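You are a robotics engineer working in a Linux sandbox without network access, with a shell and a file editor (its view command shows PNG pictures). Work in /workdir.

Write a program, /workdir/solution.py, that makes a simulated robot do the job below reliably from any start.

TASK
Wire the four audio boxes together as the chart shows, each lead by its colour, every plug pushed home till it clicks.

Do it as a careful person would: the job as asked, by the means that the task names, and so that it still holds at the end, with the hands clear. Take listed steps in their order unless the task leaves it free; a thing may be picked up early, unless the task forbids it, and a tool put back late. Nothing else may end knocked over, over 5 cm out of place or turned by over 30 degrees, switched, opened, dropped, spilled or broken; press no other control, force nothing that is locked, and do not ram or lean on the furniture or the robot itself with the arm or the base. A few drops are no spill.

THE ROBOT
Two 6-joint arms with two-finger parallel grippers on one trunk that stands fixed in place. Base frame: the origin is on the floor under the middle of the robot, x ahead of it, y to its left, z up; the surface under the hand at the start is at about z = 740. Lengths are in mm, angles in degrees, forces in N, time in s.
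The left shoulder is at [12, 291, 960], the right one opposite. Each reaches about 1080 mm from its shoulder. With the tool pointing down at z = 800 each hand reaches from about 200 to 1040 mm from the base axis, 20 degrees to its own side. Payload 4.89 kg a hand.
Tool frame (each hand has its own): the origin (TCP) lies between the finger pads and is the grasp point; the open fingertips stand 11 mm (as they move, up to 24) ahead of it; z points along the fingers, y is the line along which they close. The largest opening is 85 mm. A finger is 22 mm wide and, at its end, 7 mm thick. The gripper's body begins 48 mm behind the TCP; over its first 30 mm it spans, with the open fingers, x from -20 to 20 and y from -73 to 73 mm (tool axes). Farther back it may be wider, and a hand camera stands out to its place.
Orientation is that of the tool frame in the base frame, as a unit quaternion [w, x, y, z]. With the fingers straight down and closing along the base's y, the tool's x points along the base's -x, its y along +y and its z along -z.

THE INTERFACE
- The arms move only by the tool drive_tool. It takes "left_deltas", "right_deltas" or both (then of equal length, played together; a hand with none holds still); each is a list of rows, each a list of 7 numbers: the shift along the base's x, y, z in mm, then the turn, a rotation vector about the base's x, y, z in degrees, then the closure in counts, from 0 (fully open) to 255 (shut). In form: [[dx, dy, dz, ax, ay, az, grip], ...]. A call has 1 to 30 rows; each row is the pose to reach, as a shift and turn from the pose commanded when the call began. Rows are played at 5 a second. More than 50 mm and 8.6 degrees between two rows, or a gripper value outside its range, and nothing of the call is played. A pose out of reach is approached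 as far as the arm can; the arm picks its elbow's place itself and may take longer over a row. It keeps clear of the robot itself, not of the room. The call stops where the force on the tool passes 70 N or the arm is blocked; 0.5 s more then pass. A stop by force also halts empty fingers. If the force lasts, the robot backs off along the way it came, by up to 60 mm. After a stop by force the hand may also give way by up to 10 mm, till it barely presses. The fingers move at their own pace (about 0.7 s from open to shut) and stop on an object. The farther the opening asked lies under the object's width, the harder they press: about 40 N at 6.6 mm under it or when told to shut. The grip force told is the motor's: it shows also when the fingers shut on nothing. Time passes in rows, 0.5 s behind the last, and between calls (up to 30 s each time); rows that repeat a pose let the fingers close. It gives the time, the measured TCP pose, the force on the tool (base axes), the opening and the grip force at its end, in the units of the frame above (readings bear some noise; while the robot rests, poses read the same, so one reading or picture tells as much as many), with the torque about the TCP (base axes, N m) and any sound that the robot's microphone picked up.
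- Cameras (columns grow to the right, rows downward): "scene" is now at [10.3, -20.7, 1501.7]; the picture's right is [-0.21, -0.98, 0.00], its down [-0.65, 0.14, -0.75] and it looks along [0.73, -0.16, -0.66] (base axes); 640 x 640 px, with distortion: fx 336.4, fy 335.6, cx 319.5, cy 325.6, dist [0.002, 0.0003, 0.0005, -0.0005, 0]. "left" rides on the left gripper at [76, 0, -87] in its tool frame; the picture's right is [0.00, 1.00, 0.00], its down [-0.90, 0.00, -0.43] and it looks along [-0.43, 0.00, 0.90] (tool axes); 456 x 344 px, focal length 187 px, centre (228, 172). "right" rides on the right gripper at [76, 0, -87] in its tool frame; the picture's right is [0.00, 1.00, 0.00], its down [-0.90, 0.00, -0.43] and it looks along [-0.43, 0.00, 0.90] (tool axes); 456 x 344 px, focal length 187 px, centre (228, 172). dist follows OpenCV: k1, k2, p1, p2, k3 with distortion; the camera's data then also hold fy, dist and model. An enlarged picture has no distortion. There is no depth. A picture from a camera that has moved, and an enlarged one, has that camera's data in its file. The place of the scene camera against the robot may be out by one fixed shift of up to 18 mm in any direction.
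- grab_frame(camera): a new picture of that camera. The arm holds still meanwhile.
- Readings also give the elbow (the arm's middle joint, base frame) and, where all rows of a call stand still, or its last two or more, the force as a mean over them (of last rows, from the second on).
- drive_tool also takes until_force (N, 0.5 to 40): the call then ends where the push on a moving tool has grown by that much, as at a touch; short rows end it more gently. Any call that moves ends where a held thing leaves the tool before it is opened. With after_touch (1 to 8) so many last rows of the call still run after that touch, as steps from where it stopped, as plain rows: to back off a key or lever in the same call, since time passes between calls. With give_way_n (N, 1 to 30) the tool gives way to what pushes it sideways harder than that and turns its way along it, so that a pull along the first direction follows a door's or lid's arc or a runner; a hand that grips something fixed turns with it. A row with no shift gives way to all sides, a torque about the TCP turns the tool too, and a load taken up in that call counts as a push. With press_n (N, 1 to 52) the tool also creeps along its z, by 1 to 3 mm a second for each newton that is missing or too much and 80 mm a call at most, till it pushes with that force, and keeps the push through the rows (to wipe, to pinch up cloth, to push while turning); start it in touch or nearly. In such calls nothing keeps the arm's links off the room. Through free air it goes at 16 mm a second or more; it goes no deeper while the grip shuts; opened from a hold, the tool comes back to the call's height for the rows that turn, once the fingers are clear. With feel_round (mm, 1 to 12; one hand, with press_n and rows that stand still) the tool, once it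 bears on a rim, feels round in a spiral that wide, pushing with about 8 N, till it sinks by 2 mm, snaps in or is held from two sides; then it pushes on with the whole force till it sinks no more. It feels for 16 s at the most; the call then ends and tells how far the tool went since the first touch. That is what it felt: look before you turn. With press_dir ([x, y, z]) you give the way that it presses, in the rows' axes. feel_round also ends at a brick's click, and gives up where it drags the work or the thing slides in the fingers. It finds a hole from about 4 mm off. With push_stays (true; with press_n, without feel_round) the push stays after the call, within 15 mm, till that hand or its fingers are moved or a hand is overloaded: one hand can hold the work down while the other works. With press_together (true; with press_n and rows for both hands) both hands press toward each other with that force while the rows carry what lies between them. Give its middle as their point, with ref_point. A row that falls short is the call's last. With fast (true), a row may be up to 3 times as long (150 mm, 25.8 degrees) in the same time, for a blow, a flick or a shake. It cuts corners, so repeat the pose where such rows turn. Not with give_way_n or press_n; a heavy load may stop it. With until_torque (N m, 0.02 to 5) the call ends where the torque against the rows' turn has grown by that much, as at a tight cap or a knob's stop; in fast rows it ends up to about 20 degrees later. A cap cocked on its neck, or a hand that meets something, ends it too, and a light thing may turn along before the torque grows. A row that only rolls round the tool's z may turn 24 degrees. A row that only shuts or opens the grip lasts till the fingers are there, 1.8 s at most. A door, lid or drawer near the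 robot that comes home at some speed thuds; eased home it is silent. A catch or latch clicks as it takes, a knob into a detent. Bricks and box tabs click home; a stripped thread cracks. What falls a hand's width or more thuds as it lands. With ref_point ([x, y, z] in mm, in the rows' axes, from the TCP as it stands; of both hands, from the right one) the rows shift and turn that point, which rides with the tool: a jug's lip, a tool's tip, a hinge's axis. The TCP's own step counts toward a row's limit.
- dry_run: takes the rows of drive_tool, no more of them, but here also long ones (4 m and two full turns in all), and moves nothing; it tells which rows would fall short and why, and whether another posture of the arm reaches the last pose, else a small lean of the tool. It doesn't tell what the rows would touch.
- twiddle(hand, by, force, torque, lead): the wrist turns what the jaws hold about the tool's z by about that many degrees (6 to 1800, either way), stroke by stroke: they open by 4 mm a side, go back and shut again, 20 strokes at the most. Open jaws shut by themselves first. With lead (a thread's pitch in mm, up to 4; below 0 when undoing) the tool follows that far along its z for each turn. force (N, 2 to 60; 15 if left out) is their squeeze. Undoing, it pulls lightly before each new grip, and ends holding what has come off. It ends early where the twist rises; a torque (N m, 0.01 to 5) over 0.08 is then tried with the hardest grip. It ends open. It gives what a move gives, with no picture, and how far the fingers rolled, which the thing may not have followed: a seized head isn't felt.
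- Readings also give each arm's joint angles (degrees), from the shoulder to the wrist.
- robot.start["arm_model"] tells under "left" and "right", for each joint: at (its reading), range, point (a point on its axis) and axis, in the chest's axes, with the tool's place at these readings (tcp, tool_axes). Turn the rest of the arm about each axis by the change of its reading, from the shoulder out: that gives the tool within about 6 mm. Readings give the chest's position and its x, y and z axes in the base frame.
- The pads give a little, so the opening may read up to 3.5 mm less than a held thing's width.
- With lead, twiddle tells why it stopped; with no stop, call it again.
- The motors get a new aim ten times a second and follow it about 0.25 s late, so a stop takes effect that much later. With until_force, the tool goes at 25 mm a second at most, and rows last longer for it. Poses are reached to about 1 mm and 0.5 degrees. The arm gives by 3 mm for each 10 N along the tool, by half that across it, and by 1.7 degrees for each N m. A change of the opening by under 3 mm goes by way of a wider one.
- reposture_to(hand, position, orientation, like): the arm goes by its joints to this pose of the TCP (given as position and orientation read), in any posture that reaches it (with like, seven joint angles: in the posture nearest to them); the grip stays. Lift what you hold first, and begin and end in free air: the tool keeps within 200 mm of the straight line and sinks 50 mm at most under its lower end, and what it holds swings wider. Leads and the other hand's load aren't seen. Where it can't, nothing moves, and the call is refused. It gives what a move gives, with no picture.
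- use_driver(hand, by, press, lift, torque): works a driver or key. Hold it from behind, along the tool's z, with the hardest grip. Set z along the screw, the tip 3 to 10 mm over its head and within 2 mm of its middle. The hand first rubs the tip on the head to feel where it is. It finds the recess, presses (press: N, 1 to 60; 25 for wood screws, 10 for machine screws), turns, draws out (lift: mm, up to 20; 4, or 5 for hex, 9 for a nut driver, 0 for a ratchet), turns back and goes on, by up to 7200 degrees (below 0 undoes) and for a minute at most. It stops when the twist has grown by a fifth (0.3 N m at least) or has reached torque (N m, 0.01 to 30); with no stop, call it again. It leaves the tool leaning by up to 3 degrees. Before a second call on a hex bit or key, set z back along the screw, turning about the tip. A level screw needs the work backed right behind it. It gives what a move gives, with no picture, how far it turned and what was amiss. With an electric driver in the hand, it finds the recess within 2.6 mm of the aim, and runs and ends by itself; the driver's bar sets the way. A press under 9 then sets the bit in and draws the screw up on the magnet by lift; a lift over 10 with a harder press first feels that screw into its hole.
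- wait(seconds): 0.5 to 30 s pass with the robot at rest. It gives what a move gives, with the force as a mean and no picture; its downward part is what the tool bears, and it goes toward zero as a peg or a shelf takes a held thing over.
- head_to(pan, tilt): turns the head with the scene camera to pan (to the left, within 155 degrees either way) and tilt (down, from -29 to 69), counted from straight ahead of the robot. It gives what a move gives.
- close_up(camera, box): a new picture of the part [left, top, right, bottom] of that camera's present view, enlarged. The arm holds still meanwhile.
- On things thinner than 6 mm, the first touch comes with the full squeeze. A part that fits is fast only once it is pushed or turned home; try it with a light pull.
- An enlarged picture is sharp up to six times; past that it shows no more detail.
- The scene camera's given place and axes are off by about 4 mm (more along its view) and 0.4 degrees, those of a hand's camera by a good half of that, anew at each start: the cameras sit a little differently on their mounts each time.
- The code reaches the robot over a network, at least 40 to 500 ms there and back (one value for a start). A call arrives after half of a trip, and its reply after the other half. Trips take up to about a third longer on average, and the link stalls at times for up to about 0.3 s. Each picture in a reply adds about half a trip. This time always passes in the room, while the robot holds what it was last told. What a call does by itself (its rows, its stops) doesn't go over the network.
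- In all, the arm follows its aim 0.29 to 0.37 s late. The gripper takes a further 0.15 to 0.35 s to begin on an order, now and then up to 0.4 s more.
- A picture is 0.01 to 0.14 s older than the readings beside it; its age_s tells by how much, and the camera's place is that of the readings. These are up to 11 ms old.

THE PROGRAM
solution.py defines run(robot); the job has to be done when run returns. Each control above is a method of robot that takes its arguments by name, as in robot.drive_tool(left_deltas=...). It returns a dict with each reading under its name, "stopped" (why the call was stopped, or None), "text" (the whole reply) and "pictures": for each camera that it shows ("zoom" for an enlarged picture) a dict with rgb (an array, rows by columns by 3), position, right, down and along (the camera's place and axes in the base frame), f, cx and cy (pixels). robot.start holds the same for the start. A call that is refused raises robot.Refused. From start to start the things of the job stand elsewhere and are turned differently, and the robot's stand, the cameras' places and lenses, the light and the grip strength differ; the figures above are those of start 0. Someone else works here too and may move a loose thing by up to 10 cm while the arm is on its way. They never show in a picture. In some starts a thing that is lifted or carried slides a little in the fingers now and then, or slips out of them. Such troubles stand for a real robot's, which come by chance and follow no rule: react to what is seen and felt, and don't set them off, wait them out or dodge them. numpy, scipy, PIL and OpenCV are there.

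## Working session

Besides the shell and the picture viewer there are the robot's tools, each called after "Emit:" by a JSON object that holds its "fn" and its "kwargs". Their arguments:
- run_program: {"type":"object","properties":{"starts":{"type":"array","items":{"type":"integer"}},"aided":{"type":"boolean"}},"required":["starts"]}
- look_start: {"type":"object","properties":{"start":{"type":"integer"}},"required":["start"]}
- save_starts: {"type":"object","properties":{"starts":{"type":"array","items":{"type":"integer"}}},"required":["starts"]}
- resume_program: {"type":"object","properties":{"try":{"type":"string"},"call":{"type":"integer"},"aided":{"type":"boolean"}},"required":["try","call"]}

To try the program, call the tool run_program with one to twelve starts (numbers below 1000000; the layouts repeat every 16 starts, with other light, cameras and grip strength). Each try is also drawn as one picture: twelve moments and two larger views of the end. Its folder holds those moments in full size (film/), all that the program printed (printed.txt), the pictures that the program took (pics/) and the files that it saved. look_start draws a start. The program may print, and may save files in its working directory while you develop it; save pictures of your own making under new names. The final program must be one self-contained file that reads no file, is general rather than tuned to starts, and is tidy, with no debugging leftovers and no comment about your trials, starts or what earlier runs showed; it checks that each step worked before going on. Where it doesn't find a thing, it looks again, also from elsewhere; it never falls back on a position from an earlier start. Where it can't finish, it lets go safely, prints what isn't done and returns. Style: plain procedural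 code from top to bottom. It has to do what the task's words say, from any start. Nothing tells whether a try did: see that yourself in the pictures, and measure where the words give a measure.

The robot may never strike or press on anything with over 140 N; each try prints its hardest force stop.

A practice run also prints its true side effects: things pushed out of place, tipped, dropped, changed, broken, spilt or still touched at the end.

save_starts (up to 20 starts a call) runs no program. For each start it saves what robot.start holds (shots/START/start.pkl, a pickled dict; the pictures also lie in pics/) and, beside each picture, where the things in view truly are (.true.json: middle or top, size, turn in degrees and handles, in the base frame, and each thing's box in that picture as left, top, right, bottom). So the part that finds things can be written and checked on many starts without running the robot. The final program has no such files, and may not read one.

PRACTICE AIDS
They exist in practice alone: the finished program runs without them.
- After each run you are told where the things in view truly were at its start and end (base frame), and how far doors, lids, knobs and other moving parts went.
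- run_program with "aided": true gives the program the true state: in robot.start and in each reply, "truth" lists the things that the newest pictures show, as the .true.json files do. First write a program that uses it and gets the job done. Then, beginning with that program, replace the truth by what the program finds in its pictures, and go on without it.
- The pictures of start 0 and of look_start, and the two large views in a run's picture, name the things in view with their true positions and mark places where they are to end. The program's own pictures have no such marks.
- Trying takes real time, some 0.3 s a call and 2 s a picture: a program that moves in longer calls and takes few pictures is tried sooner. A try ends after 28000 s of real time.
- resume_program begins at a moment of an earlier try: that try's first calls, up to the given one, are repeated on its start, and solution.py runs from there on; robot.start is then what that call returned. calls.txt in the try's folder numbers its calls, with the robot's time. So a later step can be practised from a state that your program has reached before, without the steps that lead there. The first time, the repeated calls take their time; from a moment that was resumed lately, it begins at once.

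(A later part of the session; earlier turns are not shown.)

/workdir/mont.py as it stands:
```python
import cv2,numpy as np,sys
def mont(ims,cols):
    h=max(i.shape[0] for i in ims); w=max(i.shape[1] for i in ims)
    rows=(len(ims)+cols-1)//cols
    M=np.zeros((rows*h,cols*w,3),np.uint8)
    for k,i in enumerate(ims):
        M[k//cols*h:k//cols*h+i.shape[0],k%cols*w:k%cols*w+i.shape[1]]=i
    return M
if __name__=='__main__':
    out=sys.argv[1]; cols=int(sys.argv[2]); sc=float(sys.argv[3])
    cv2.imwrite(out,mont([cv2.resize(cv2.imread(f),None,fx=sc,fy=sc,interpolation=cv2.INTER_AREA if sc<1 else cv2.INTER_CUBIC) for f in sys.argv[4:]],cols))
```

Emit:
{"fn": "run_program", "kwargs": {"starts": [0,1,2,3,4,5,6,7,8,9,10,11], "aided": true}}

```text
start 0: the program ran to its end; ended at 6 s after 5 calls; force stops 0; side effects: none; picture: runs/004_start0/film.png
truly, at the start (base frame, mm): white signal lead middle [778.0, -10.0, 743.0]; white jack plug middle [856.0, -83.0, 746.0], turned -145.0 degrees; white jack plug middle [820.0, -108.0, 746.0], turned -145.0 degrees; red signal lead middle [775.0, 75.0, 743.0]; red jack plug middle [869.0, 23.0, 746.0], turned -131.0 degrees; red jack plug middle [841.0, -10.0, 746.0], turned -131.0 degrees; white signal lead middle [595.0, -138.0, 744.0]; white jack plug middle [697.0, -184.0, 746.0], turned -124.0 degrees; white jack plug middle [664.0, -214.0, 746.0], turned -123.0 degrees; red signal lead middle [694.0, -87.0, 743.0]; red jack plug middle [780.0, -153.0, 746.0], turned -139.0 degrees; red jack plug middle [746.0, -182.0, 746.0], turned -139.0 degrees; yellow power lead middle [481.0, -248.0, 742.0]; yellow power plug middle [544.0, -346.0, 746.0], turned -158.0 degrees; yellow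 power plug middle [504.0, -362.0, 746.0], turned -158.0 degrees; yellow power lead middle [506.0, -111.0, 742.0]
truly, at the end (base frame, mm): white signal lead middle [778.0, -10.0, 743.0]; white jack plug middle [856.0, -83.0, 746.0], turned -145.0 degrees; white jack plug middle [820.0, -108.0, 746.0], turned -145.0 degrees; red signal lead middle [775.0, 75.0, 743.0]; red jack plug middle [869.0, 23.0, 746.0], turned -131.0 degrees; red jack plug middle [841.0, -10.0, 746.0], turned -131.0 degrees; white signal lead middle [595.0, -138.0, 744.0]; white jack plug middle [697.0, -184.0, 746.0], turned -124.0 degrees; white jack plug middle [664.0, -214.0, 746.0], turned -123.0 degrees; red signal lead middle [694.0, -87.0, 743.0]; red jack plug middle [780.0, -153.0, 746.0], turned -139.0 degrees; red jack plug middle [746.0, -182.0, 746.0], turned -139.0 degrees; yellow power lead middle [481.0, -248.0, 742.0]; yellow power plug middle [544.0, -346.0, 746.0], turned -158.0 degrees; yellow power plug middle [504.0, -362.0, 746.0], turned -158.0 degrees; yellow power lead middle [506.0, -111.0, 742.0]
2.4 right [427.8, -620.6, 1101.1] [0.001, 0.0, 1.0, 0.001] F [0.5, -0.1, 0.1] T [0.04, 0.0, 0.01] w 85.3 0.1 None []
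4.9 left [481.1, 379.5, 1101.0] [0.001, 0.0, 1.0, -0.002] F [0.1, 1.1, -0.2] T [0.02, 0.01, -0.01] w 85.2 0.1 None []

start 1: the program ran to its end; ended at 5 s after 5 calls; force stops 0; side effects: none; picture: runs/004_start1/film.png
truly, at the start (base frame, mm): white signal lead middle [690.0, -83.0, 744.0]; white jack plug middle [797.0, -72.0, 746.0], turned -95.0 degrees; white jack plug middle [792.0, -116.0, 746.0], turned -98.0 degrees; red signal lead middle [821.0, 75.0, 743.0]; red jack plug middle [911.0, 14.0, 746.0], turned -136.0 degrees; red jack plug middle [879.0, -16.0, 746.0], turned -136.0 degrees; white signal lead middle [569.0, -120.0, 744.0]; white jack plug middle [646.0, -191.0, 746.0], turned -144.0 degrees; white jack plug middle [618.0, -216.0, 746.0], turned -144.0 degrees; red signal lead middle [653.0, -58.0, 745.0]; red jack plug middle [729.0, -137.0, 747.0], turned -144.0 degrees; red jack plug middle [690.0, -157.0, 747.0], turned -149.0 degrees; yellow power lead middle [441.0, -316.0, 742.0]; yellow power plug middle [546.0, -366.0, 746.0], turned -126.0 degrees; yellow power plug middle [520.0, -402.0, 746.0], turned -126.0 degrees; yellow power lead middle [583.0, -191.0, 742.0]
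truly, at the end (base frame, mm): white signal lead middle [690.0, -83.0, 744.0]; white jack plug middle [797.0, -72.0, 746.0], turned -95.0 degrees; white jack plug middle [792.0, -116.0, 746.0], turned -98.0 degrees; red signal lead middle [821.0, 75.0, 743.0]; red jack plug middle [911.0, 14.0, 746.0], turned -136.0 degrees; red jack plug middle [879.0, -16.0, 746.0], turned -136.0 degrees; white signal lead middle [569.0, -120.0, 744.0]; white jack plug middle [646.0, -191.0, 746.0], turned -144.0 degrees; white jack plug middle [618.0, -216.0, 746.0], turned -144.0 degrees; red signal lead middle [653.0, -58.0, 745.0]; red jack plug middle [729.0, -137.0, 747.0], turned -144.0 degrees; red jack plug middle [690.0, -157.0, 747.0], turned -149.0 degrees; yellow power lead middle [441.0, -316.0, 742.0]; yellow power plug middle [546.0, -366.0, 746.0], turned -126.0 degrees; yellow power plug middle [520.0, -402.0, 746.0], turned -126.0 degrees; yellow power lead middle [583.0, -191.0, 742.0]
1.9 right [428.9, -619.1, 1100.9] [0.002, 0.0, 1.0, 0.001] F [-0.3, 0.0, 1.2] T [0.02, -0.03, -0.01] w 85.1 0.0 None []
4.3 left [479.7, 379.5, 1102.4] [0.001, 0.0, 1.0, -0.002] F [0.0, 0.1, 0.5] T [0.01, 0.03, -0.02] w 85.1 0.1 None []

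start 2: the program ran to its end; ended at 6 s after 5 calls; force stops 0; side effects: none; picture: runs/004_start2/film.png
truly, at the start (base frame, mm): white signal lead middle [797.0, 38.0, 743.0]; white jack plug middle [860.0, -49.0, 746.0], turned -156.0 degrees; white jack plug middle [819.0, -67.0, 746.0], turned -156.0 degrees; red signal lead middle [891.0, 147.0, 743.0]; red jack plug middle [945.0, 54.0, 746.0], turned -162.0 degrees; red jack plug middle [903.0, 40.0, 746.0], turned -162.0 degrees; white signal lead middle [617.0, -146.0, 743.0]; white jack plug middle [706.0, -206.0, 746.0], turned -136.0 degrees; white jack plug middle [675.0, -236.0, 746.0], turned -136.0 degrees; red signal lead middle [724.0, -62.0, 743.0]; red jack plug middle [797.0, -142.0, 746.0], turned -150.0 degrees; red jack plug middle [759.0, -164.0, 746.0], turned -150.0 degrees; yellow power lead middle [405.0, -287.0, 742.0]; yellow power plug middle [520.0, -305.0, 746.0], turned -109.0 degrees; yellow power plug middle [506.0, -346.0, 746.0], turned -109.0 degrees; yellow power lead middle [544.0, -82.0, 743.0]
truly, at the end (base frame, mm): white signal lead middle [797.0, 38.0, 743.0]; white jack plug middle [860.0, -49.0, 746.0], turned -156.0 degrees; white jack plug middle [819.0, -67.0, 746.0], turned -156.0 degrees; red signal lead middle [891.0, 147.0, 743.0]; red jack plug middle [945.0, 54.0, 746.0], turned -162.0 degrees; red jack plug middle [903.0, 40.0, 746.0], turned -162.0 degrees; white signal lead middle [617.0, -146.0, 743.0]; white jack plug middle [706.0, -206.0, 746.0], turned -136.0 degrees; white jack plug middle [675.0, -236.0, 746.0], turned -136.0 degrees; red signal lead middle [724.0, -62.0, 743.0]; red jack plug middle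 [797.0, -142.0, 746.0], turned -150.0 degrees; red jack plug middle [759.0, -164.0, 746.0], turned -150.0 degrees; yellow power lead middle [405.0, -287.0, 742.0]; yellow power plug middle [520.0, -305.0, 746.0], turned -109.0 degrees; yellow power plug middle [506.0, -346.0, 746.0], turned -109.0 degrees; yellow power lead middle [544.0, -82.0, 743.0]
2.4 right [430.4, -618.0, 1099.8] [0.002, 0.0, 1.0, 0.001] F [0.0, 0.3, 0.3] T [0.02, 0.04, 0.02] w 85.2 0.0 None []
4.7 left [479.2, 380.5, 1098.9] [0.001, 0.0, 1.0, -0.002] F [-0.5, -0.1, 0.2] T [-0.05, 0.02, 0.0] w 85.1 0.0 None []

start 3: the program ran to its end; ended at 5 s after 5 calls; force stops 0; side effects: none; picture: runs/004_start3/film.png
truly, at the start (base frame, mm): white signal lead middle [760.0, -34.0, 743.0]; white jack plug middle [844.0, -100.0, 746.0], turned -140.0 degrees; white jack plug middle [810.0, -128.0, 746.0], turned -140.0 degrees; red signal lead middle [838.0, 42.0, 743.0]; red jack plug middle [906.0, -41.0, 746.0], turned -152.0 degrees; red jack plug middle [867.0, -61.0, 746.0], turned -152.0 degrees; white signal lead middle [619.0, -207.0, 744.0]; white jack plug middle [707.0, -277.0, 746.0], turned -139.0 degrees; white jack plug middle [666.0, -298.0, 747.0], turned -138.0 degrees; red signal lead middle [718.0, -116.0, 743.0]; red jack plug middle [773.0, -209.0, 746.0], turned -161.0 degrees; red jack plug middle [731.0, -223.0, 746.0], turned -161.0 degrees; yellow power lead middle [485.0, -367.0, 742.0]; yellow power plug middle [563.0, -453.0, 746.0], turned -149.0 degrees; yellow power plug middle [526.0, -476.0, 746.0], turned -149.0 degrees; yellow power lead middle [554.0, -213.0, 744.0]
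truly, at the end (base frame, mm): white signal lead middle [760.0, -34.0, 743.0]; white jack plug middle [844.0, -100.0, 746.0], turned -140.0 degrees; white jack plug middle [810.0, -128.0, 746.0], turned -140.0 degrees; red signal lead middle [838.0, 42.0, 743.0]; red jack plug middle [906.0, -41.0, 746.0], turned -152.0 degrees; red jack plug middle [867.0, -61.0, 746.0], turned -152.0 degrees; white signal lead middle [619.0, -207.0, 744.0]; white jack plug middle [707.0, -277.0, 746.0], turned -139.0 degrees; white jack plug middle [666.0, -298.0, 747.0], turned -138.0 degrees; red signal lead middle [718.0, -116.0, 743.0]; red jack plug middle [773.0, -209.0, 746.0], turned -161.0 degrees; red jack plug middle [731.0, -223.0, 746.0], turned -161.0 degrees; yellow power lead middle [485.0, -367.0, 742.0]; yellow power plug middle [563.0, -453.0, 746.0], turned -149.0 degrees; yellow power plug middle [526.0, -476.0, 746.0], turned -149.0 degrees; yellow power lead middle [554.0, -213.0, 744.0]
1.7 right [430.1, -619.8, 1100.2] [0.001, 0.0, 1.0, 0.002] F [0.5, 0.1, -0.1] T [0.0, 0.0, 0.01] w 85.3 0.1 None []
4.2 left [479.7, 380.1, 1098.6] [0.001, 0.0, 1.0, -0.002] F [0.0, 0.5, -0.8] T [0.01, -0.01, 0.01] w 85.1 0.0 None []

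start 4: the program ran to its end; ended at 5 s after 5 calls; force stops 0; side effects: none; picture: runs/004_start4/film.png
truly, at the start (base frame, mm): white signal lead middle [791.0, 39.0, 743.0]; white jack plug middle [887.0, -9.0, 746.0], turned -129.0 degrees; white jack plug middle [859.0, -43.0, 746.0], turned -129.0 degrees; red signal lead middle [832.0, 97.0, 743.0]; red jack plug middle [940.0, 88.0, 746.0], turned -106.0 degrees; red jack plug middle [927.0, 46.0, 746.0], turned -106.0 degrees; white signal lead middle [647.0, -115.0, 743.0]; white jack plug middle [731.0, -181.0, 746.0], turned -140.0 degrees; white jack plug middle [698.0, -210.0, 746.0], turned -140.0 degrees; red signal lead middle [696.0, -48.0, 743.0]; red jack plug middle [798.0, -84.0, 746.0], turned -121.0 degrees; red jack plug middle [775.0, -121.0, 746.0], turned -121.0 degrees; yellow power lead middle [500.0, -237.0, 742.0]; yellow power plug middle [604.0, -288.0, 746.0], turned -127.0 degrees; yellow power plug middle [578.0, -323.0, 746.0], turned -127.0 degrees; yellow power lead middle [570.0, -176.0, 742.0]
truly, at the end (base frame, mm): white signal lead middle [791.0, 39.0, 743.0]; white jack plug middle [887.0, -9.0, 746.0], turned -129.0 degrees; white jack plug middle [859.0, -43.0, 746.0], turned -129.0 degrees; red signal lead middle [832.0, 97.0, 743.0]; red jack plug middle [940.0, 88.0, 746.0], turned -106.0 degrees; red jack plug middle [927.0, 46.0, 746.0], turned -106.0 degrees; white signal lead middle [647.0, -115.0, 743.0]; white jack plug middle [731.0, -181.0, 746.0], turned -140.0 degrees; white jack plug middle [698.0, -210.0, 746.0], turned -140.0 degrees; red signal lead middle [696.0, -48.0, 743.0]; red jack plug middle [798.0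, -84.0, 746.0], turned -121.0 degrees; red jack plug middle [775.0, -121.0, 746.0], turned -121.0 degrees; yellow power lead middle [500.0, -237.0, 742.0]; yellow power plug middle [604.0, -288.0, 746.0], turned -127.0 degrees; yellow power plug middle [578.0, -323.0, 746.0], turned -127.0 degrees; yellow power lead middle [570.0, -176.0, 742.0]
2.5 right [428.6, -620.6, 1099.5] [0.001, 0.0, 1.0, 0.001] F [-0.3, -0.6, -0.4] T [0.02, -0.01, 0.0] w 85.3 0.0 None []
4.8 left [479.2, 379.7, 1098.6] [0.001, 0.0, 1.0, -0.002] F [-1.0, 0.4, -0.5] T [-0.01, 0.01, 0.03] w 85.3 0.1 None []

start 5: the program ran to its end; ended at 6 s after 5 calls; force stops 0; side effects: none; picture: runs/004_start5/film.png
truly, at the start (base frame, mm): white signal lead middle [752.0, 42.0, 743.0]; white jack plug middle [842.0, -14.0, 747.0], turned -134.0 degrees; white jack plug middle [814.0, -48.0, 746.0], turned -132.0 degrees; red signal lead middle [795.0, 44.0, 744.0]; red jack plug middle [902.0, 55.0, 746.0], turned -96.0 degrees; red jack plug middle [898.0, 10.0, 746.0], turned -96.0 degrees; white signal lead middle [631.0, -96.0, 743.0]; white jack plug middle [701.0, -177.0, 746.0], turned -151.0 degrees; white jack plug middle [662.0, -199.0, 746.0], turned -151.0 degrees; red signal lead middle [689.0, -30.0, 743.0]; red jack plug middle [762.0, -109.0, 746.0], turned -149.0 degrees; red jack plug middle [724.0, -132.0, 746.0], turned -149.0 degrees; yellow power lead middle [434.0, -313.0, 742.0]; yellow power plug middle [550.0, -324.0, 746.0], turned -106.0 degrees; yellow power plug middle [538.0, -366.0, 746.0], turned -106.0 degrees; yellow power lead middle [565.0, -226.0, 742.0]
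truly, at the end (base frame, mm): white signal lead middle [752.0, 42.0, 743.0]; white jack plug middle [842.0, -14.0, 747.0], turned -134.0 degrees; white jack plug middle [814.0, -48.0, 746.0], turned -132.0 degrees; red signal lead middle [795.0, 44.0, 744.0]; red jack plug middle [902.0, 55.0, 746.0], turned -96.0 degrees; red jack plug middle [898.0, 10.0, 746.0], turned -96.0 degrees; white signal lead middle [631.0, -96.0, 743.0]; white jack plug middle [701.0, -177.0, 746.0], turned -151.0 degrees; white jack plug middle [662.0, -199.0, 746.0], turned -151.0 degrees; red signal lead middle [689.0, -30.0, 743.0]; red jack plug middle [762.0, -109.0, 746.0], turned -149.0 degrees; red jack plug middle [724.0, -132.0, 746.0], turned -149.0 degrees; yellow power lead middle [434.0, -313.0, 742.0]; yellow power plug middle [550.0, -324.0, 746.0], turned -106.0 degrees; yellow power plug middle [538.0, -366.0, 746.0], turned -106.0 degrees; yellow power lead middle [565.0, -226.0, 742.0]
2.3 right [427.9, -621.7, 1100.8] [0.001, 0.0, 1.0, 0.001] F [0.1, -0.3, 0.1] T [-0.01, -0.01, -0.01] w 85.3 0.1 None []
4.4 left [482.3, 379.4, 1099.9] [0.001, 0.0, 1.0, -0.002] F [-0.2, -0.5, 0.2] T [-0.02, 0.01, -0.02] w 85.3 0.1 None []

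start 6: the program ran to its end; ended at 5 s after 5 calls; force stops 0; side effects: none; picture: runs/004_start6/film.png
truly, at the start (base frame, mm): white signal lead middle [616.0, 22.0, 743.0]; white jack plug middle [717.0, -15.0, 746.0], turned -122.0 degrees; white jack plug middle [693.0, -52.0, 746.0], turned -122.0 degrees; red signal lead middle [682.0, 137.0, 743.0]; red jack plug middle [773.0, 80.0, 746.0], turned -134.0 degrees; red jack plug middle [743.0, 49.0, 746.0], turned -134.0 degrees; white signal lead middle [534.0, -100.0, 743.0]; white jack plug middle [605.0, -181.0, 746.0], turned -151.0 degrees; white jack plug middle [567.0, -202.0, 746.0], turned -151.0 degrees; red signal lead middle [575.0, -30.0, 743.0]; red jack plug middle [669.0, -83.0, 746.0], turned -132.0 degrees; red jack plug middle [640.0, -116.0, 746.0], turned -131.0 degrees; yellow power lead middle [268.0, -203.0, 742.0]; yellow power plug middle [384.0, -215.0, 746.0], turned -107.0 degrees; yellow power plug middle [371.0, -257.0, 746.0], turned -107.0 degrees; yellow power lead middle [425.0, -138.0, 742.0]
truly, at the end (base frame, mm): white signal lead middle [616.0, 22.0, 743.0]; white jack plug middle [717.0, -15.0, 746.0], turned -122.0 degrees; white jack plug middle [693.0, -52.0, 746.0], turned -122.0 degrees; red signal lead middle [682.0, 137.0, 743.0]; red jack plug middle [773.0, 80.0, 746.0], turned -134.0 degrees; red jack plug middle [743.0, 49.0, 746.0], turned -134.0 degrees; white signal lead middle [534.0, -100.0, 743.0]; white jack plug middle [605.0, -181.0, 746.0], turned -151.0 degrees; white jack plug middle [567.0, -202.0, 746.0], turned -151.0 degrees; red signal lead middle [575.0, -30.0, 743.0]; red jack plug middle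 [669.0, -83.0, 746.0], turned -132.0 degrees; red jack plug middle [640.0, -116.0, 746.0], turned -131.0 degrees; yellow power lead middle [268.0, -203.0, 742.0]; yellow power plug middle [384.0, -215.0, 746.0], turned -107.0 degrees; yellow power plug middle [371.0, -257.0, 746.0], turned -107.0 degrees; yellow power lead middle [425.0, -138.0, 742.0]
2.5 right [429.8, -619.8, 1098.1] [0.001, 0.0, 1.0, 0.002] F [-0.7, 0.6, -0.1] T [-0.02, -0.04, -0.02] w 85.1 0.0 None []
4.5 left [480.5, 379.0, 1099.8] [0.001, 0.0, 1.0, -0.002] F [0.5, -0.7, 0.1] T [-0.02, 0.02, -0.04] w 85.2 0.0 None []

start 7: the program ran to its end; ended at 7 s after 5 calls; force stops 0; side effects: none; picture: runs/004_start7/film.png
truly, at the start (base frame, mm): white signal lead middle [665.0, -101.0, 743.0]; white jack plug middle [767.0, -132.0, 746.0], turned -119.0 degrees; white jack plug middle [746.0, -170.0, 746.0], turned -119.0 degrees; red signal lead middle [831.0, 16.0, 743.0]; red jack plug middle [906.0, -62.0, 746.0], turned -148.0 degrees; red jack plug middle [868.0, -85.0, 746.0], turned -148.0 degrees; white signal lead middle [529.0, -206.0, 743.0]; white jack plug middle [629.0, -244.0, 746.0], turned -123.0 degrees; white jack plug middle [605.0, -281.0, 746.0], turned -123.0 degrees; red signal lead middle [651.0, -170.0, 743.0]; red jack plug middle [741.0, -229.0, 746.0], turned -135.0 degrees; red jack plug middle [710.0, -260.0, 746.0], turned -135.0 degrees; yellow power lead middle [362.0, -349.0, 742.0]; yellow power plug middle [471.0, -391.0, 746.0], turned -122.0 degrees; yellow power plug middle [447.0, -428.0, 746.0], turned -122.0 degrees; yellow power lead middle [494.0, -350.0, 742.0]
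truly, at the end (base frame, mm): white signal lead middle [665.0, -101.0, 743.0]; white jack plug middle [767.0, -132.0, 746.0], turned -119.0 degrees; white jack plug middle [746.0, -170.0, 746.0], turned -119.0 degrees; red signal lead middle [831.0, 16.0, 743.0]; red jack plug middle [906.0, -62.0, 746.0], turned -148.0 degrees; red jack plug middle [868.0, -85.0, 746.0], turned -148.0 degrees; white signal lead middle [529.0, -206.0, 743.0]; white jack plug middle [629.0, -244.0, 746.0], turned -123.0 degrees; white jack plug middle [605.0, -281.0, 746.0], turned -123.0 degrees; red signal lead middle [651.0, -170.0, 743.0]; red jack plug middle [741.0, -229.0, 746.0], turned -135.0 degrees; red jack plug middle [710.0, -260.0, 746.0], turned -135.0 degrees; yellow power lead middle [362.0, -349.0, 742.0]; yellow power plug middle [471.0, -391.0, 746.0], turned -122.0 degrees; yellow power plug middle [447.0, -428.0, 746.0], turned -122.0 degrees; yellow power lead middle [494.0, -350.0, 742.0]
1.9 right [429.8, -620.6, 1099.2] [0.001, -0.001, 1.0, 0.001] F [0.2, -0.5, -0.2] T [0.0, 0.02, 0.01] w 85.1 0.1 None []
4.8 left [476.9, 379.0, 1097.9] [0.001, 0.0, 1.0, -0.002] F [-0.3, -0.1, 0.2] T [0.0, -0.01, 0.01] w 85.4 0.0 None []

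start 8: the program ran to its end; ended at 6 s after 5 calls; force stops 0; side effects: none; picture: runs/004_start8/film.png
truly, at the start (base frame, mm): white signal lead middle [745.0, 28.0, 743.0]; white jack plug middle [834.0, -32.0, 746.0], turned -135.0 degrees; white jack plug middle [803.0, -63.0, 746.0], turned -135.0 degrees; red signal lead middle [800.0, 124.0, 743.0]; red jack plug middle [882.0, 53.0, 746.0], turned -143.0 degrees; red jack plug middle [847.0, 26.0, 746.0], turned -143.0 degrees; white signal lead middle [584.0, -118.0, 744.0]; white jack plug middle [676.0, -175.0, 746.0], turned -134.0 degrees; white jack plug middle [643.0, -206.0, 746.0], turned -137.0 degrees; red signal lead middle [654.0, -37.0, 743.0]; red jack plug middle [749.0, -88.0, 746.0], turned -130.0 degrees; red jack plug middle [721.0, -122.0, 746.0], turned -130.0 degrees; yellow power lead middle [499.0, -284.0, 742.0]; yellow power plug middle [567.0, -378.0, 746.0], turned -155.0 degrees; yellow power plug middle [527.0, -397.0, 746.0], turned -155.0 degrees; yellow power lead middle [589.0, -159.0, 744.0]
truly, at the end (base frame, mm): white signal lead middle [745.0, 28.0, 743.0]; white jack plug middle [834.0, -32.0, 746.0], turned -135.0 degrees; white jack plug middle [803.0, -63.0, 746.0], turned -135.0 degrees; red signal lead middle [800.0, 124.0, 743.0]; red jack plug middle [882.0, 53.0, 746.0], turned -143.0 degrees; red jack plug middle [847.0, 26.0, 746.0], turned -143.0 degrees; white signal lead middle [584.0, -118.0, 744.0]; white jack plug middle [676.0, -175.0, 746.0], turned -134.0 degrees; white jack plug middle [643.0, -206.0, 746.0], turned -137.0 degrees; red signal lead middle [654.0, -37.0, 743.0]; red jack plug middle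 [749.0, -88.0, 746.0], turned -130.0 degrees; red jack plug middle [721.0, -122.0, 746.0], turned -130.0 degrees; yellow power lead middle [499.0, -284.0, 742.0]; yellow power plug middle [567.0, -378.0, 746.0], turned -155.0 degrees; yellow power plug middle [527.0, -397.0, 746.0], turned -155.0 degrees; yellow power lead middle [589.0, -159.0, 744.0]
2.6 right [430.1, -619.4, 1099.5] [0.002, 0.0, 1.0, 0.001] F [-0.6, 0.0, 0.6] T [0.02, -0.01, 0.0] w 85.0 0.0 None []
5.2 left [479.9, 381.0, 1099.7] [0.0, 0.0, 1.0, -0.001] F [-0.1, 0.2, 0.0] T [-0.01, -0.02, -0.02] w 84.9 0.1 None []

start 9: the program ran to its end; ended at 5 s after 5 calls; force stops 0; side effects: none; picture: runs/004_start9/film.png
truly, at the start (base frame, mm): white signal lead middle [741.0, 74.0, 743.0]; white jack plug middle [816.0, -3.0, 746.0], turned -147.0 degrees; white jack plug middle [779.0, -26.0, 746.0], turned -147.0 degrees; red signal lead middle [815.0, 167.0, 743.0]; red jack plug middle [882.0, 83.0, 746.0], turned -153.0 degrees; red jack plug middle [843.0, 63.0, 746.0], turned -153.0 degrees; white signal lead middle [575.0, -22.0, 743.0]; white jack plug middle [642.0, -107.0, 746.0], turned -154.0 degrees; white jack plug middle [602.0, -126.0, 746.0], turned -154.0 degrees; red signal lead middle [639.0, 21.0, 743.0]; red jack plug middle [733.0, -32.0, 746.0], turned -131.0 degrees; red jack plug middle [703.0, -65.0, 746.0], turned -131.0 degrees; yellow power lead middle [375.0, -269.0, 742.0]; yellow power plug middle [492.0, -275.0, 746.0], turned -104.0 degrees; yellow power plug middle [481.0, -317.0, 746.0], turned -104.0 degrees; yellow power lead middle [523.0, -179.0, 742.0]
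truly, at the end (base frame, mm): white signal lead middle [741.0, 74.0, 743.0]; white jack plug middle [816.0, -3.0, 746.0], turned -147.0 degrees; white jack plug middle [779.0, -26.0, 746.0], turned -147.0 degrees; red signal lead middle [815.0, 167.0, 743.0]; red jack plug middle [882.0, 83.0, 746.0], turned -153.0 degrees; red jack plug middle [843.0, 63.0, 746.0], turned -153.0 degrees; white signal lead middle [575.0, -22.0, 743.0]; white jack plug middle [642.0, -107.0, 746.0], turned -154.0 degrees; white jack plug middle [602.0, -126.0, 746.0], turned -154.0 degrees; red signal lead middle [639.0, 21.0, 743.0]; red jack plug middle [733.0, -32.0, 746.0], turned -131.0 degrees; red jack plug middle [703.0, -65.0, 746.0], turned -131.0 degrees; yellow power lead middle [375.0, -269.0, 742.0]; yellow power plug middle [492.0, -275.0, 746.0], turned -104.0 degrees; yellow power plug middle [481.0, -317.0, 746.0], turned -104.0 degrees; yellow power lead middle [523.0, -179.0, 742.0]
2.4 right [429.7, -619.3, 1098.4] [0.002, 0.0, 1.0, 0.001] F [0.6, 0.1, -0.5] T [-0.02, 0.0, -0.02] w 85.5 0.0 None []
4.6 left [479.2, 380.6, 1100.6] [0.001, 0.0, 1.0, -0.002] F [-0.5, 0.9, 0.2] T [-0.03, -0.02, 0.0] w 85.3 0.1 None []

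start 10: the program ran to its end; ended at 5 s after 5 calls; force stops 0; side effects: none; picture: runs/004_start10/film.png
truly, at the start (base frame, mm): white signal lead middle [765.0, -16.0, 743.0]; white jack plug middle [860.0, -67.0, 746.0], turned -130.0 degrees; white jack plug middle [831.0, -100.0, 746.0], turned -130.0 degrees; red signal lead middle [826.0, 19.0, 743.0]; red jack plug middle [931.0, -4.0, 746.0], turned -114.0 degrees; red jack plug middle [913.0, -44.0, 746.0], turned -114.0 degrees; white signal lead middle [637.0, -136.0, 743.0]; white jack plug middle [729.0, -190.0, 746.0], turned -133.0 degrees; white jack plug middle [699.0, -223.0, 746.0], turned -133.0 degrees; red signal lead middle [719.0, -127.0, 743.0]; red jack plug middle [822.0, -159.0, 746.0], turned -119.0 degrees; red jack plug middle [800.0, -198.0, 746.0], turned -119.0 degrees; yellow power lead middle [504.0, -245.0, 755.0]; yellow power plug middle [571.0, -339.0, 746.0], turned -156.0 degrees; yellow power plug middle [533.0, -354.0, 746.0], turned -157.0 degrees; yellow power lead middle [566.0, -204.0, 742.0]
truly, at the end (base frame, mm): white signal lead middle [765.0, -16.0, 743.0]; white jack plug middle [860.0, -67.0, 746.0], turned -130.0 degrees; white jack plug middle [831.0, -100.0, 746.0], turned -130.0 degrees; red signal lead middle [826.0, 19.0, 743.0]; red jack plug middle [931.0, -4.0, 746.0], turned -114.0 degrees; red jack plug middle [913.0, -44.0, 746.0], turned -114.0 degrees; white signal lead middle [637.0, -136.0, 743.0]; white jack plug middle [729.0, -190.0, 746.0], turned -133.0 degrees; white jack plug middle [699.0, -223.0, 746.0], turned -133.0 degrees; red signal lead middle [719.0, -127.0, 743.0]; red jack plug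 middle [822.0, -159.0, 746.0], turned -119.0 degrees; red jack plug middle [800.0, -198.0, 746.0], turned -119.0 degrees; yellow power lead middle [504.0, -245.0, 755.0]; yellow power plug middle [571.0, -339.0, 746.0], turned -156.0 degrees; yellow power plug middle [533.0, -354.0, 746.0], turned -157.0 degrees; yellow power lead middle [566.0, -204.0, 742.0]
2.0 right [429.5, -619.1, 1100.2] [0.002, 0.0, 1.0, 0.001] F [-1.0, 0.3, -0.1] T [-0.02, -0.03, -0.01] w 84.9 0.1 None []
4.6 left [479.7, 379.6, 1100.9] [0.001, 0.0, 1.0, -0.002] F [0.2, 0.4, -0.5] T [-0.02, 0.01, 0.0] w 85.0 0.0 None []

start 11: the program ran to its end; ended at 5 s after 5 calls; force stops 0; side effects: none; picture: runs/004_start11/film.png
truly, at the start (base frame, mm): white signal lead middle [713.0, 38.0, 744.0]; white jack plug middle [806.0, -15.0, 746.0], turned -130.0 degrees; white jack plug middle [776.0, -49.0, 746.0], turned -132.0 degrees; red signal lead middle [767.0, 109.0, 743.0]; red jack plug middle [866.0, 66.0, 746.0], turned -125.0 degrees; red jack plug middle [840.0, 30.0, 746.0], turned -125.0 degrees; white signal lead middle [553.0, -39.0, 743.0]; white jack plug middle [642.0, -99.0, 746.0], turned -136.0 degrees; white jack plug middle [610.0, -129.0, 746.0], turned -136.0 degrees; red signal lead middle [677.0, 13.0, 744.0]; red jack plug middle [741.0, -72.0, 747.0], turned -154.0 degrees; red jack plug middle [700.0, -94.0, 746.0], turned -158.0 degrees; yellow power lead middle [420.0, -152.0, 744.0]; yellow power plug middle [488.0, -241.0, 746.0], turned -154.0 degrees; yellow power plug middle [453.0, -267.0, 746.0], turned -151.0 degrees; yellow power lead middle [437.0, -123.0, 744.0]
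truly, at the end (base frame, mm): white signal lead middle [713.0, 38.0, 744.0]; white jack plug middle [806.0, -15.0, 746.0], turned -130.0 degrees; white jack plug middle [776.0, -49.0, 746.0], turned -132.0 degrees; red signal lead middle [767.0, 109.0, 743.0]; red jack plug middle [866.0, 66.0, 746.0], turned -125.0 degrees; red jack plug middle [840.0, 30.0, 746.0], turned -125.0 degrees; white signal lead middle [553.0, -39.0, 743.0]; white jack plug middle [642.0, -99.0, 746.0], turned -136.0 degrees; white jack plug middle [610.0, -129.0, 746.0], turned -136.0 degrees; red signal lead middle [677.0, 13.0, 744.0]; red jack plug middle [741.0, -72.0, 747.0], turned -154.0 degrees; red jack plug middle [700.0, -94.0, 746.0], turned -158.0 degrees; yellow power lead middle [420.0, -152.0, 744.0]; yellow power plug middle [488.0, -241.0, 746.0], turned -154.0 degrees; yellow power plug middle [453.0, -267.0, 746.0], turned -151.0 degrees; yellow power lead middle [437.0, -123.0, 744.0]
2.6 right [432.5, -621.8, 1098.2] [0.001, 0.0, 1.0, 0.002] F [0.9, -0.3, -0.9] T [0.04, -0.02, 0.0] w 85.4 0.1 None []
4.5 left [479.7, 379.6, 1100.3] [0.001, 0.0, 1.0, -0.002] F [-1.0, 0.4, 0.4] T [0.0, 0.01, -0.01] w 85.1 0.0 None []
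```

Emit:
{"fn": "run_program", "kwargs": {"starts": [12,13,14,15], "aided": true}}

```text
start 12: the program ran to its end; ended at 5 s after 5 calls; force stops 0; side effects: none; picture: runs/005_start12/film.png
truly, at the start (base frame, mm): white signal lead middle [761.0, -10.0, 743.0]; white jack plug middle [858.0, -56.0, 746.0], turned -127.0 degrees; white jack plug middle [832.0, -91.0, 746.0], turned -127.0 degrees; red signal lead middle [856.0, 86.0, 743.0]; red jack plug middle [940.0, 19.0, 746.0], turned -141.0 degrees; red jack plug middle [906.0, -9.0, 746.0], turned -140.0 degrees; white signal lead middle [650.0, -123.0, 743.0]; white jack plug middle [729.0, -196.0, 746.0], turned -145.0 degrees; white jack plug middle [693.0, -221.0, 746.0], turned -145.0 degrees; red signal lead middle [707.0, -83.0, 743.0]; red jack plug middle [794.0, -146.0, 746.0], turned -138.0 degrees; red jack plug middle [761.0, -176.0, 746.0], turned -138.0 degrees; yellow power lead middle [446.0, -306.0, 743.0]; yellow power plug middle [562.0, -315.0, 746.0], turned -104.0 degrees; yellow power plug middle [551.0, -357.0, 746.0], turned -105.0 degrees; yellow power lead middle [546.0, -294.0, 742.0]
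truly, at the end (base frame, mm): white signal lead middle [761.0, -10.0, 743.0]; white jack plug middle [858.0, -56.0, 746.0], turned -127.0 degrees; white jack plug middle [832.0, -91.0, 746.0], turned -127.0 degrees; red signal lead middle [856.0, 86.0, 743.0]; red jack plug middle [940.0, 19.0, 746.0], turned -141.0 degrees; red jack plug middle [906.0, -9.0, 746.0], turned -140.0 degrees; white signal lead middle [650.0, -123.0, 743.0]; white jack plug middle [729.0, -196.0, 746.0], turned -145.0 degrees; white jack plug middle [693.0, -221.0, 746.0], turned -145.0 degrees; red signal lead middle [707.0, -83.0, 743.0]; red jack plug middle [794.0, -146.0, 746.0], turned -138.0 degrees; red jack plug middle [761.0, -176.0, 746.0], turned -138.0 degrees; yellow power lead middle [446.0, -306.0, 743.0]; yellow power plug middle [562.0, -315.0, 746.0], turned -104.0 degrees; yellow power plug middle [551.0, -357.0, 746.0], turned -105.0 degrees; yellow power lead middle [546.0, -294.0, 742.0]
2.0 right [429.5, -619.8, 1099.2] [0.001, 0.0, 1.0, 0.001] F [0.1, -1.3, 0.6] T [-0.02, -0.01, 0.01] w 85.3 0.0 None []
4.3 left [479.6, 379.3, 1100.1] [0.001, 0.0, 1.0, -0.002] F [-0.1, 0.8, -0.8] T [-0.01, -0.02, -0.01] w 85.2 0.1 None []

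start 13: the program ran to its end; ended at 6 s after 5 calls; force stops 0; side effects: none; picture: runs/005_start13/film.png
truly, at the start (base frame, mm): white signal lead middle [705.0, 20.0, 743.0]; white jack plug middle [789.0, -46.0, 746.0], turned -140.0 degrees; white jack plug middle [755.0, -74.0, 746.0], turned -140.0 degrees; red signal lead middle [716.0, 127.0, 743.0]; red jack plug middle [805.0, 66.0, 746.0], turned -136.0 degrees; red jack plug middle [774.0, 36.0, 746.0], turned -136.0 degrees; white signal lead middle [496.0, -164.0, 743.0]; white jack plug middle [603.0, -179.0, 746.0], turned -110.0 degrees; white jack plug middle [588.0, -221.0, 746.0], turned -110.0 degrees; red signal lead middle [591.0, -47.0, 743.0]; red jack plug middle [679.0, -109.0, 746.0], turned -137.0 degrees; red jack plug middle [647.0, -139.0, 746.0], turned -137.0 degrees; yellow power lead middle [453.0, -263.0, 743.0]; yellow power plug middle [491.0, -372.0, 746.0], turned -170.0 degrees; yellow power plug middle [448.0, -380.0, 746.0], turned -171.0 degrees; yellow power lead middle [399.0, -223.0, 745.0]
truly, at the end (base frame, mm): white signal lead middle [705.0, 20.0, 743.0]; white jack plug middle [789.0, -46.0, 746.0], turned -140.0 degrees; white jack plug middle [755.0, -74.0, 746.0], turned -140.0 degrees; red signal lead middle [716.0, 127.0, 743.0]; red jack plug middle [805.0, 66.0, 746.0], turned -136.0 degrees; red jack plug middle [774.0, 36.0, 746.0], turned -136.0 degrees; white signal lead middle [496.0, -164.0, 743.0]; white jack plug middle [603.0, -179.0, 746.0], turned -110.0 degrees; white jack plug middle [588.0, -221.0, 746.0], turned -110.0 degrees; red signal lead middle [591.0, -47.0, 743.0]; red jack plug middle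 [679.0, -109.0, 746.0], turned -137.0 degrees; red jack plug middle [647.0, -139.0, 746.0], turned -137.0 degrees; yellow power lead middle [453.0, -263.0, 743.0]; yellow power plug middle [491.0, -372.0, 746.0], turned -170.0 degrees; yellow power plug middle [448.0, -380.0, 746.0], turned -171.0 degrees; yellow power lead middle [399.0, -223.0, 745.0]
2.4 right [432.4, -621.1, 1100.6] [0.002, 0.0, 1.0, 0.002] F [-0.1, 0.2, -0.6] T [0.02, -0.01, -0.02] w 85.5 0.1 None []
5.0 left [477.1, 379.3, 1099.0] [0.001, 0.0, 1.0, -0.002] F [-0.4, -0.5, 0.3] T [0.03, -0.01, 0.02] w 85.2 0.1 None []

start 14: the program ran to its end; ended at 4 s after 5 calls; force stops 0; side effects: none; picture: runs/005_start14/film.png
truly, at the start (base frame, mm): white signal lead middle [654.0, 5.0, 743.0]; white jack plug middle [733.0, -68.0, 746.0], turned -145.0 degrees; white jack plug middle [697.0, -94.0, 746.0], turned -145.0 degrees; red signal lead middle [756.0, 83.0, 743.0]; red jack plug middle [846.0, 24.0, 746.0], turned -135.0 degrees; red jack plug middle [815.0, -7.0, 746.0], turned -135.0 degrees; white signal lead middle [523.0, -154.0, 743.0]; white jack plug middle [600.0, -229.0, 746.0], turned -146.0 degrees; white jack plug middle [563.0, -254.0, 746.0], turned -146.0 degrees; red signal lead middle [537.0, -76.0, 743.0]; red jack plug middle [626.0, -137.0, 746.0], turned -136.0 degrees; red jack plug middle [595.0, -167.0, 746.0], turned -136.0 degrees; yellow power lead middle [348.0, -334.0, 742.0]; yellow power plug middle [462.0, -357.0, 746.0], turned -112.0 degrees; yellow power plug middle [445.0, -397.0, 746.0], turned -112.0 degrees; yellow power lead middle [406.0, -224.0, 742.0]
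truly, at the end (base frame, mm): white signal lead middle [654.0, 5.0, 743.0]; white jack plug middle [733.0, -68.0, 746.0], turned -145.0 degrees; white jack plug middle [697.0, -94.0, 746.0], turned -145.0 degrees; red signal lead middle [756.0, 83.0, 743.0]; red jack plug middle [846.0, 24.0, 746.0], turned -135.0 degrees; red jack plug middle [815.0, -7.0, 746.0], turned -135.0 degrees; white signal lead middle [523.0, -154.0, 743.0]; white jack plug middle [600.0, -229.0, 746.0], turned -146.0 degrees; white jack plug middle [563.0, -254.0, 746.0], turned -146.0 degrees; red signal lead middle [537.0, -76.0, 743.0]; red jack plug middle [626.0, -137.0, 746.0], turned -136.0 degrees; red jack plug middle [595.0, -167.0, 746.0], turned -136.0 degrees; yellow power lead middle [348.0, -334.0, 742.0]; yellow power plug middle [462.0, -357.0, 746.0], turned -112.0 degrees; yellow power plug middle [445.0, -397.0, 746.0], turned -112.0 degrees; yellow power lead middle [406.0, -224.0, 742.0]
1.7 right [431.0, -620.2, 1099.5] [0.001, 0.0, 1.0, 0.001] F [0.3, -0.2, -0.1] T [-0.02, 0.05, -0.04] w 85.0 0.1 None []
4.0 left [480.4, 378.3, 1099.3] [0.001, 0.0, 1.0, -0.002] F [0.4, -0.4, 0.3] T [0.01, 0.02, -0.02] w 85.3 0.1 None []

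start 15: the program ran to its end; ended at 6 s after 5 calls; force stops 0; side effects: none; picture: runs/005_start15/film.png
truly, at the start (base frame, mm): white signal lead middle [735.0, -113.0, 743.0]; white jack plug middle [840.0, -135.0, 746.0], turned -113.0 degrees; white jack plug middle [821.0, -175.0, 746.0], turned -117.0 degrees; red signal lead middle [840.0, -32.0, 743.0]; red jack plug middle [943.0, -64.0, 746.0], turned -119.0 degrees; red jack plug middle [921.0, -103.0, 746.0], turned -119.0 degrees; white signal lead middle [601.0, -225.0, 745.0]; white jack plug middle [697.0, -253.0, 748.0], turned 80.0 degrees; white jack plug middle [679.0, -295.0, 746.0], turned 43.0 degrees; red signal lead middle [651.0, -199.0, 747.0]; red jack plug middle [755.0, -211.0, 747.0], turned 88.0 degrees; red jack plug middle [741.0, -247.0, 747.0], turned 57.0 degrees; yellow power lead middle [446.0, -374.0, 742.0]; yellow power plug middle [559.0, -402.0, 746.0], turned -115.0 degrees; yellow power plug middle [540.0, -442.0, 746.0], turned -115.0 degrees; yellow power lead middle [516.0, -295.0, 742.0]
truly, at the end (base frame, mm): white signal lead middle [735.0, -113.0, 743.0]; white jack plug middle [840.0, -135.0, 746.0], turned -113.0 degrees; white jack plug middle [821.0, -175.0, 746.0], turned -117.0 degrees; red signal lead middle [840.0, -32.0, 743.0]; red jack plug middle [943.0, -64.0, 746.0], turned -119.0 degrees; red jack plug middle [921.0, -103.0, 746.0], turned -119.0 degrees; white signal lead middle [601.0, -225.0, 745.0]; white jack plug middle [697.0, -253.0, 748.0], turned 80.0 degrees; white jack plug middle [679.0, -295.0, 746.0], turned 43.0 degrees; red signal lead middle [651.0, -199.0, 747.0]; red jack plug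 middle [755.0, -211.0, 747.0], turned 88.0 degrees; red jack plug middle [741.0, -247.0, 747.0], turned 57.0 degrees; yellow power lead middle [446.0, -374.0, 742.0]; yellow power plug middle [559.0, -402.0, 746.0], turned -115.0 degrees; yellow power plug middle [540.0, -442.0, 746.0], turned -115.0 degrees; yellow power lead middle [516.0, -295.0, 742.0]
2.2 right [429.0, -619.1, 1099.7] [0.002, 0.0, 1.0, 0.001] F [-1.0, 0.1, 0.3] T [0.02, 0.01, -0.01] w 84.9 0.1 None []
5.0 left [479.3, 380.0, 1099.4] [0.001, 0.0, 1.0, -0.002] F [0.0, -0.5, 0.0] T [-0.02, -0.01, 0.03] w 85.3 0.1 None []
```

```bash
cd /workdir; mkdir -p sz; for s in $(seq 0 15); do d=$(ls -d runs/00[45]_start$s); i=0; for f in $(ls $d/pics/*_scene.png | tail -1) $(ls $d/pics/*zoom.png); do cp $f sz/${s}_$i.png; cp ${f%.png}.json sz/${s}_$i.json; i=$((i+1)); done; done; python3 mont.py v/a.png 4 0.7 $(for s in $(seq 0 15); do echo sz/${s}_2.png; done); python3 mont.py v/b.png 3 1 sz/{1,5,10,11,13,15}_1.png
```

```text
(no output)
```

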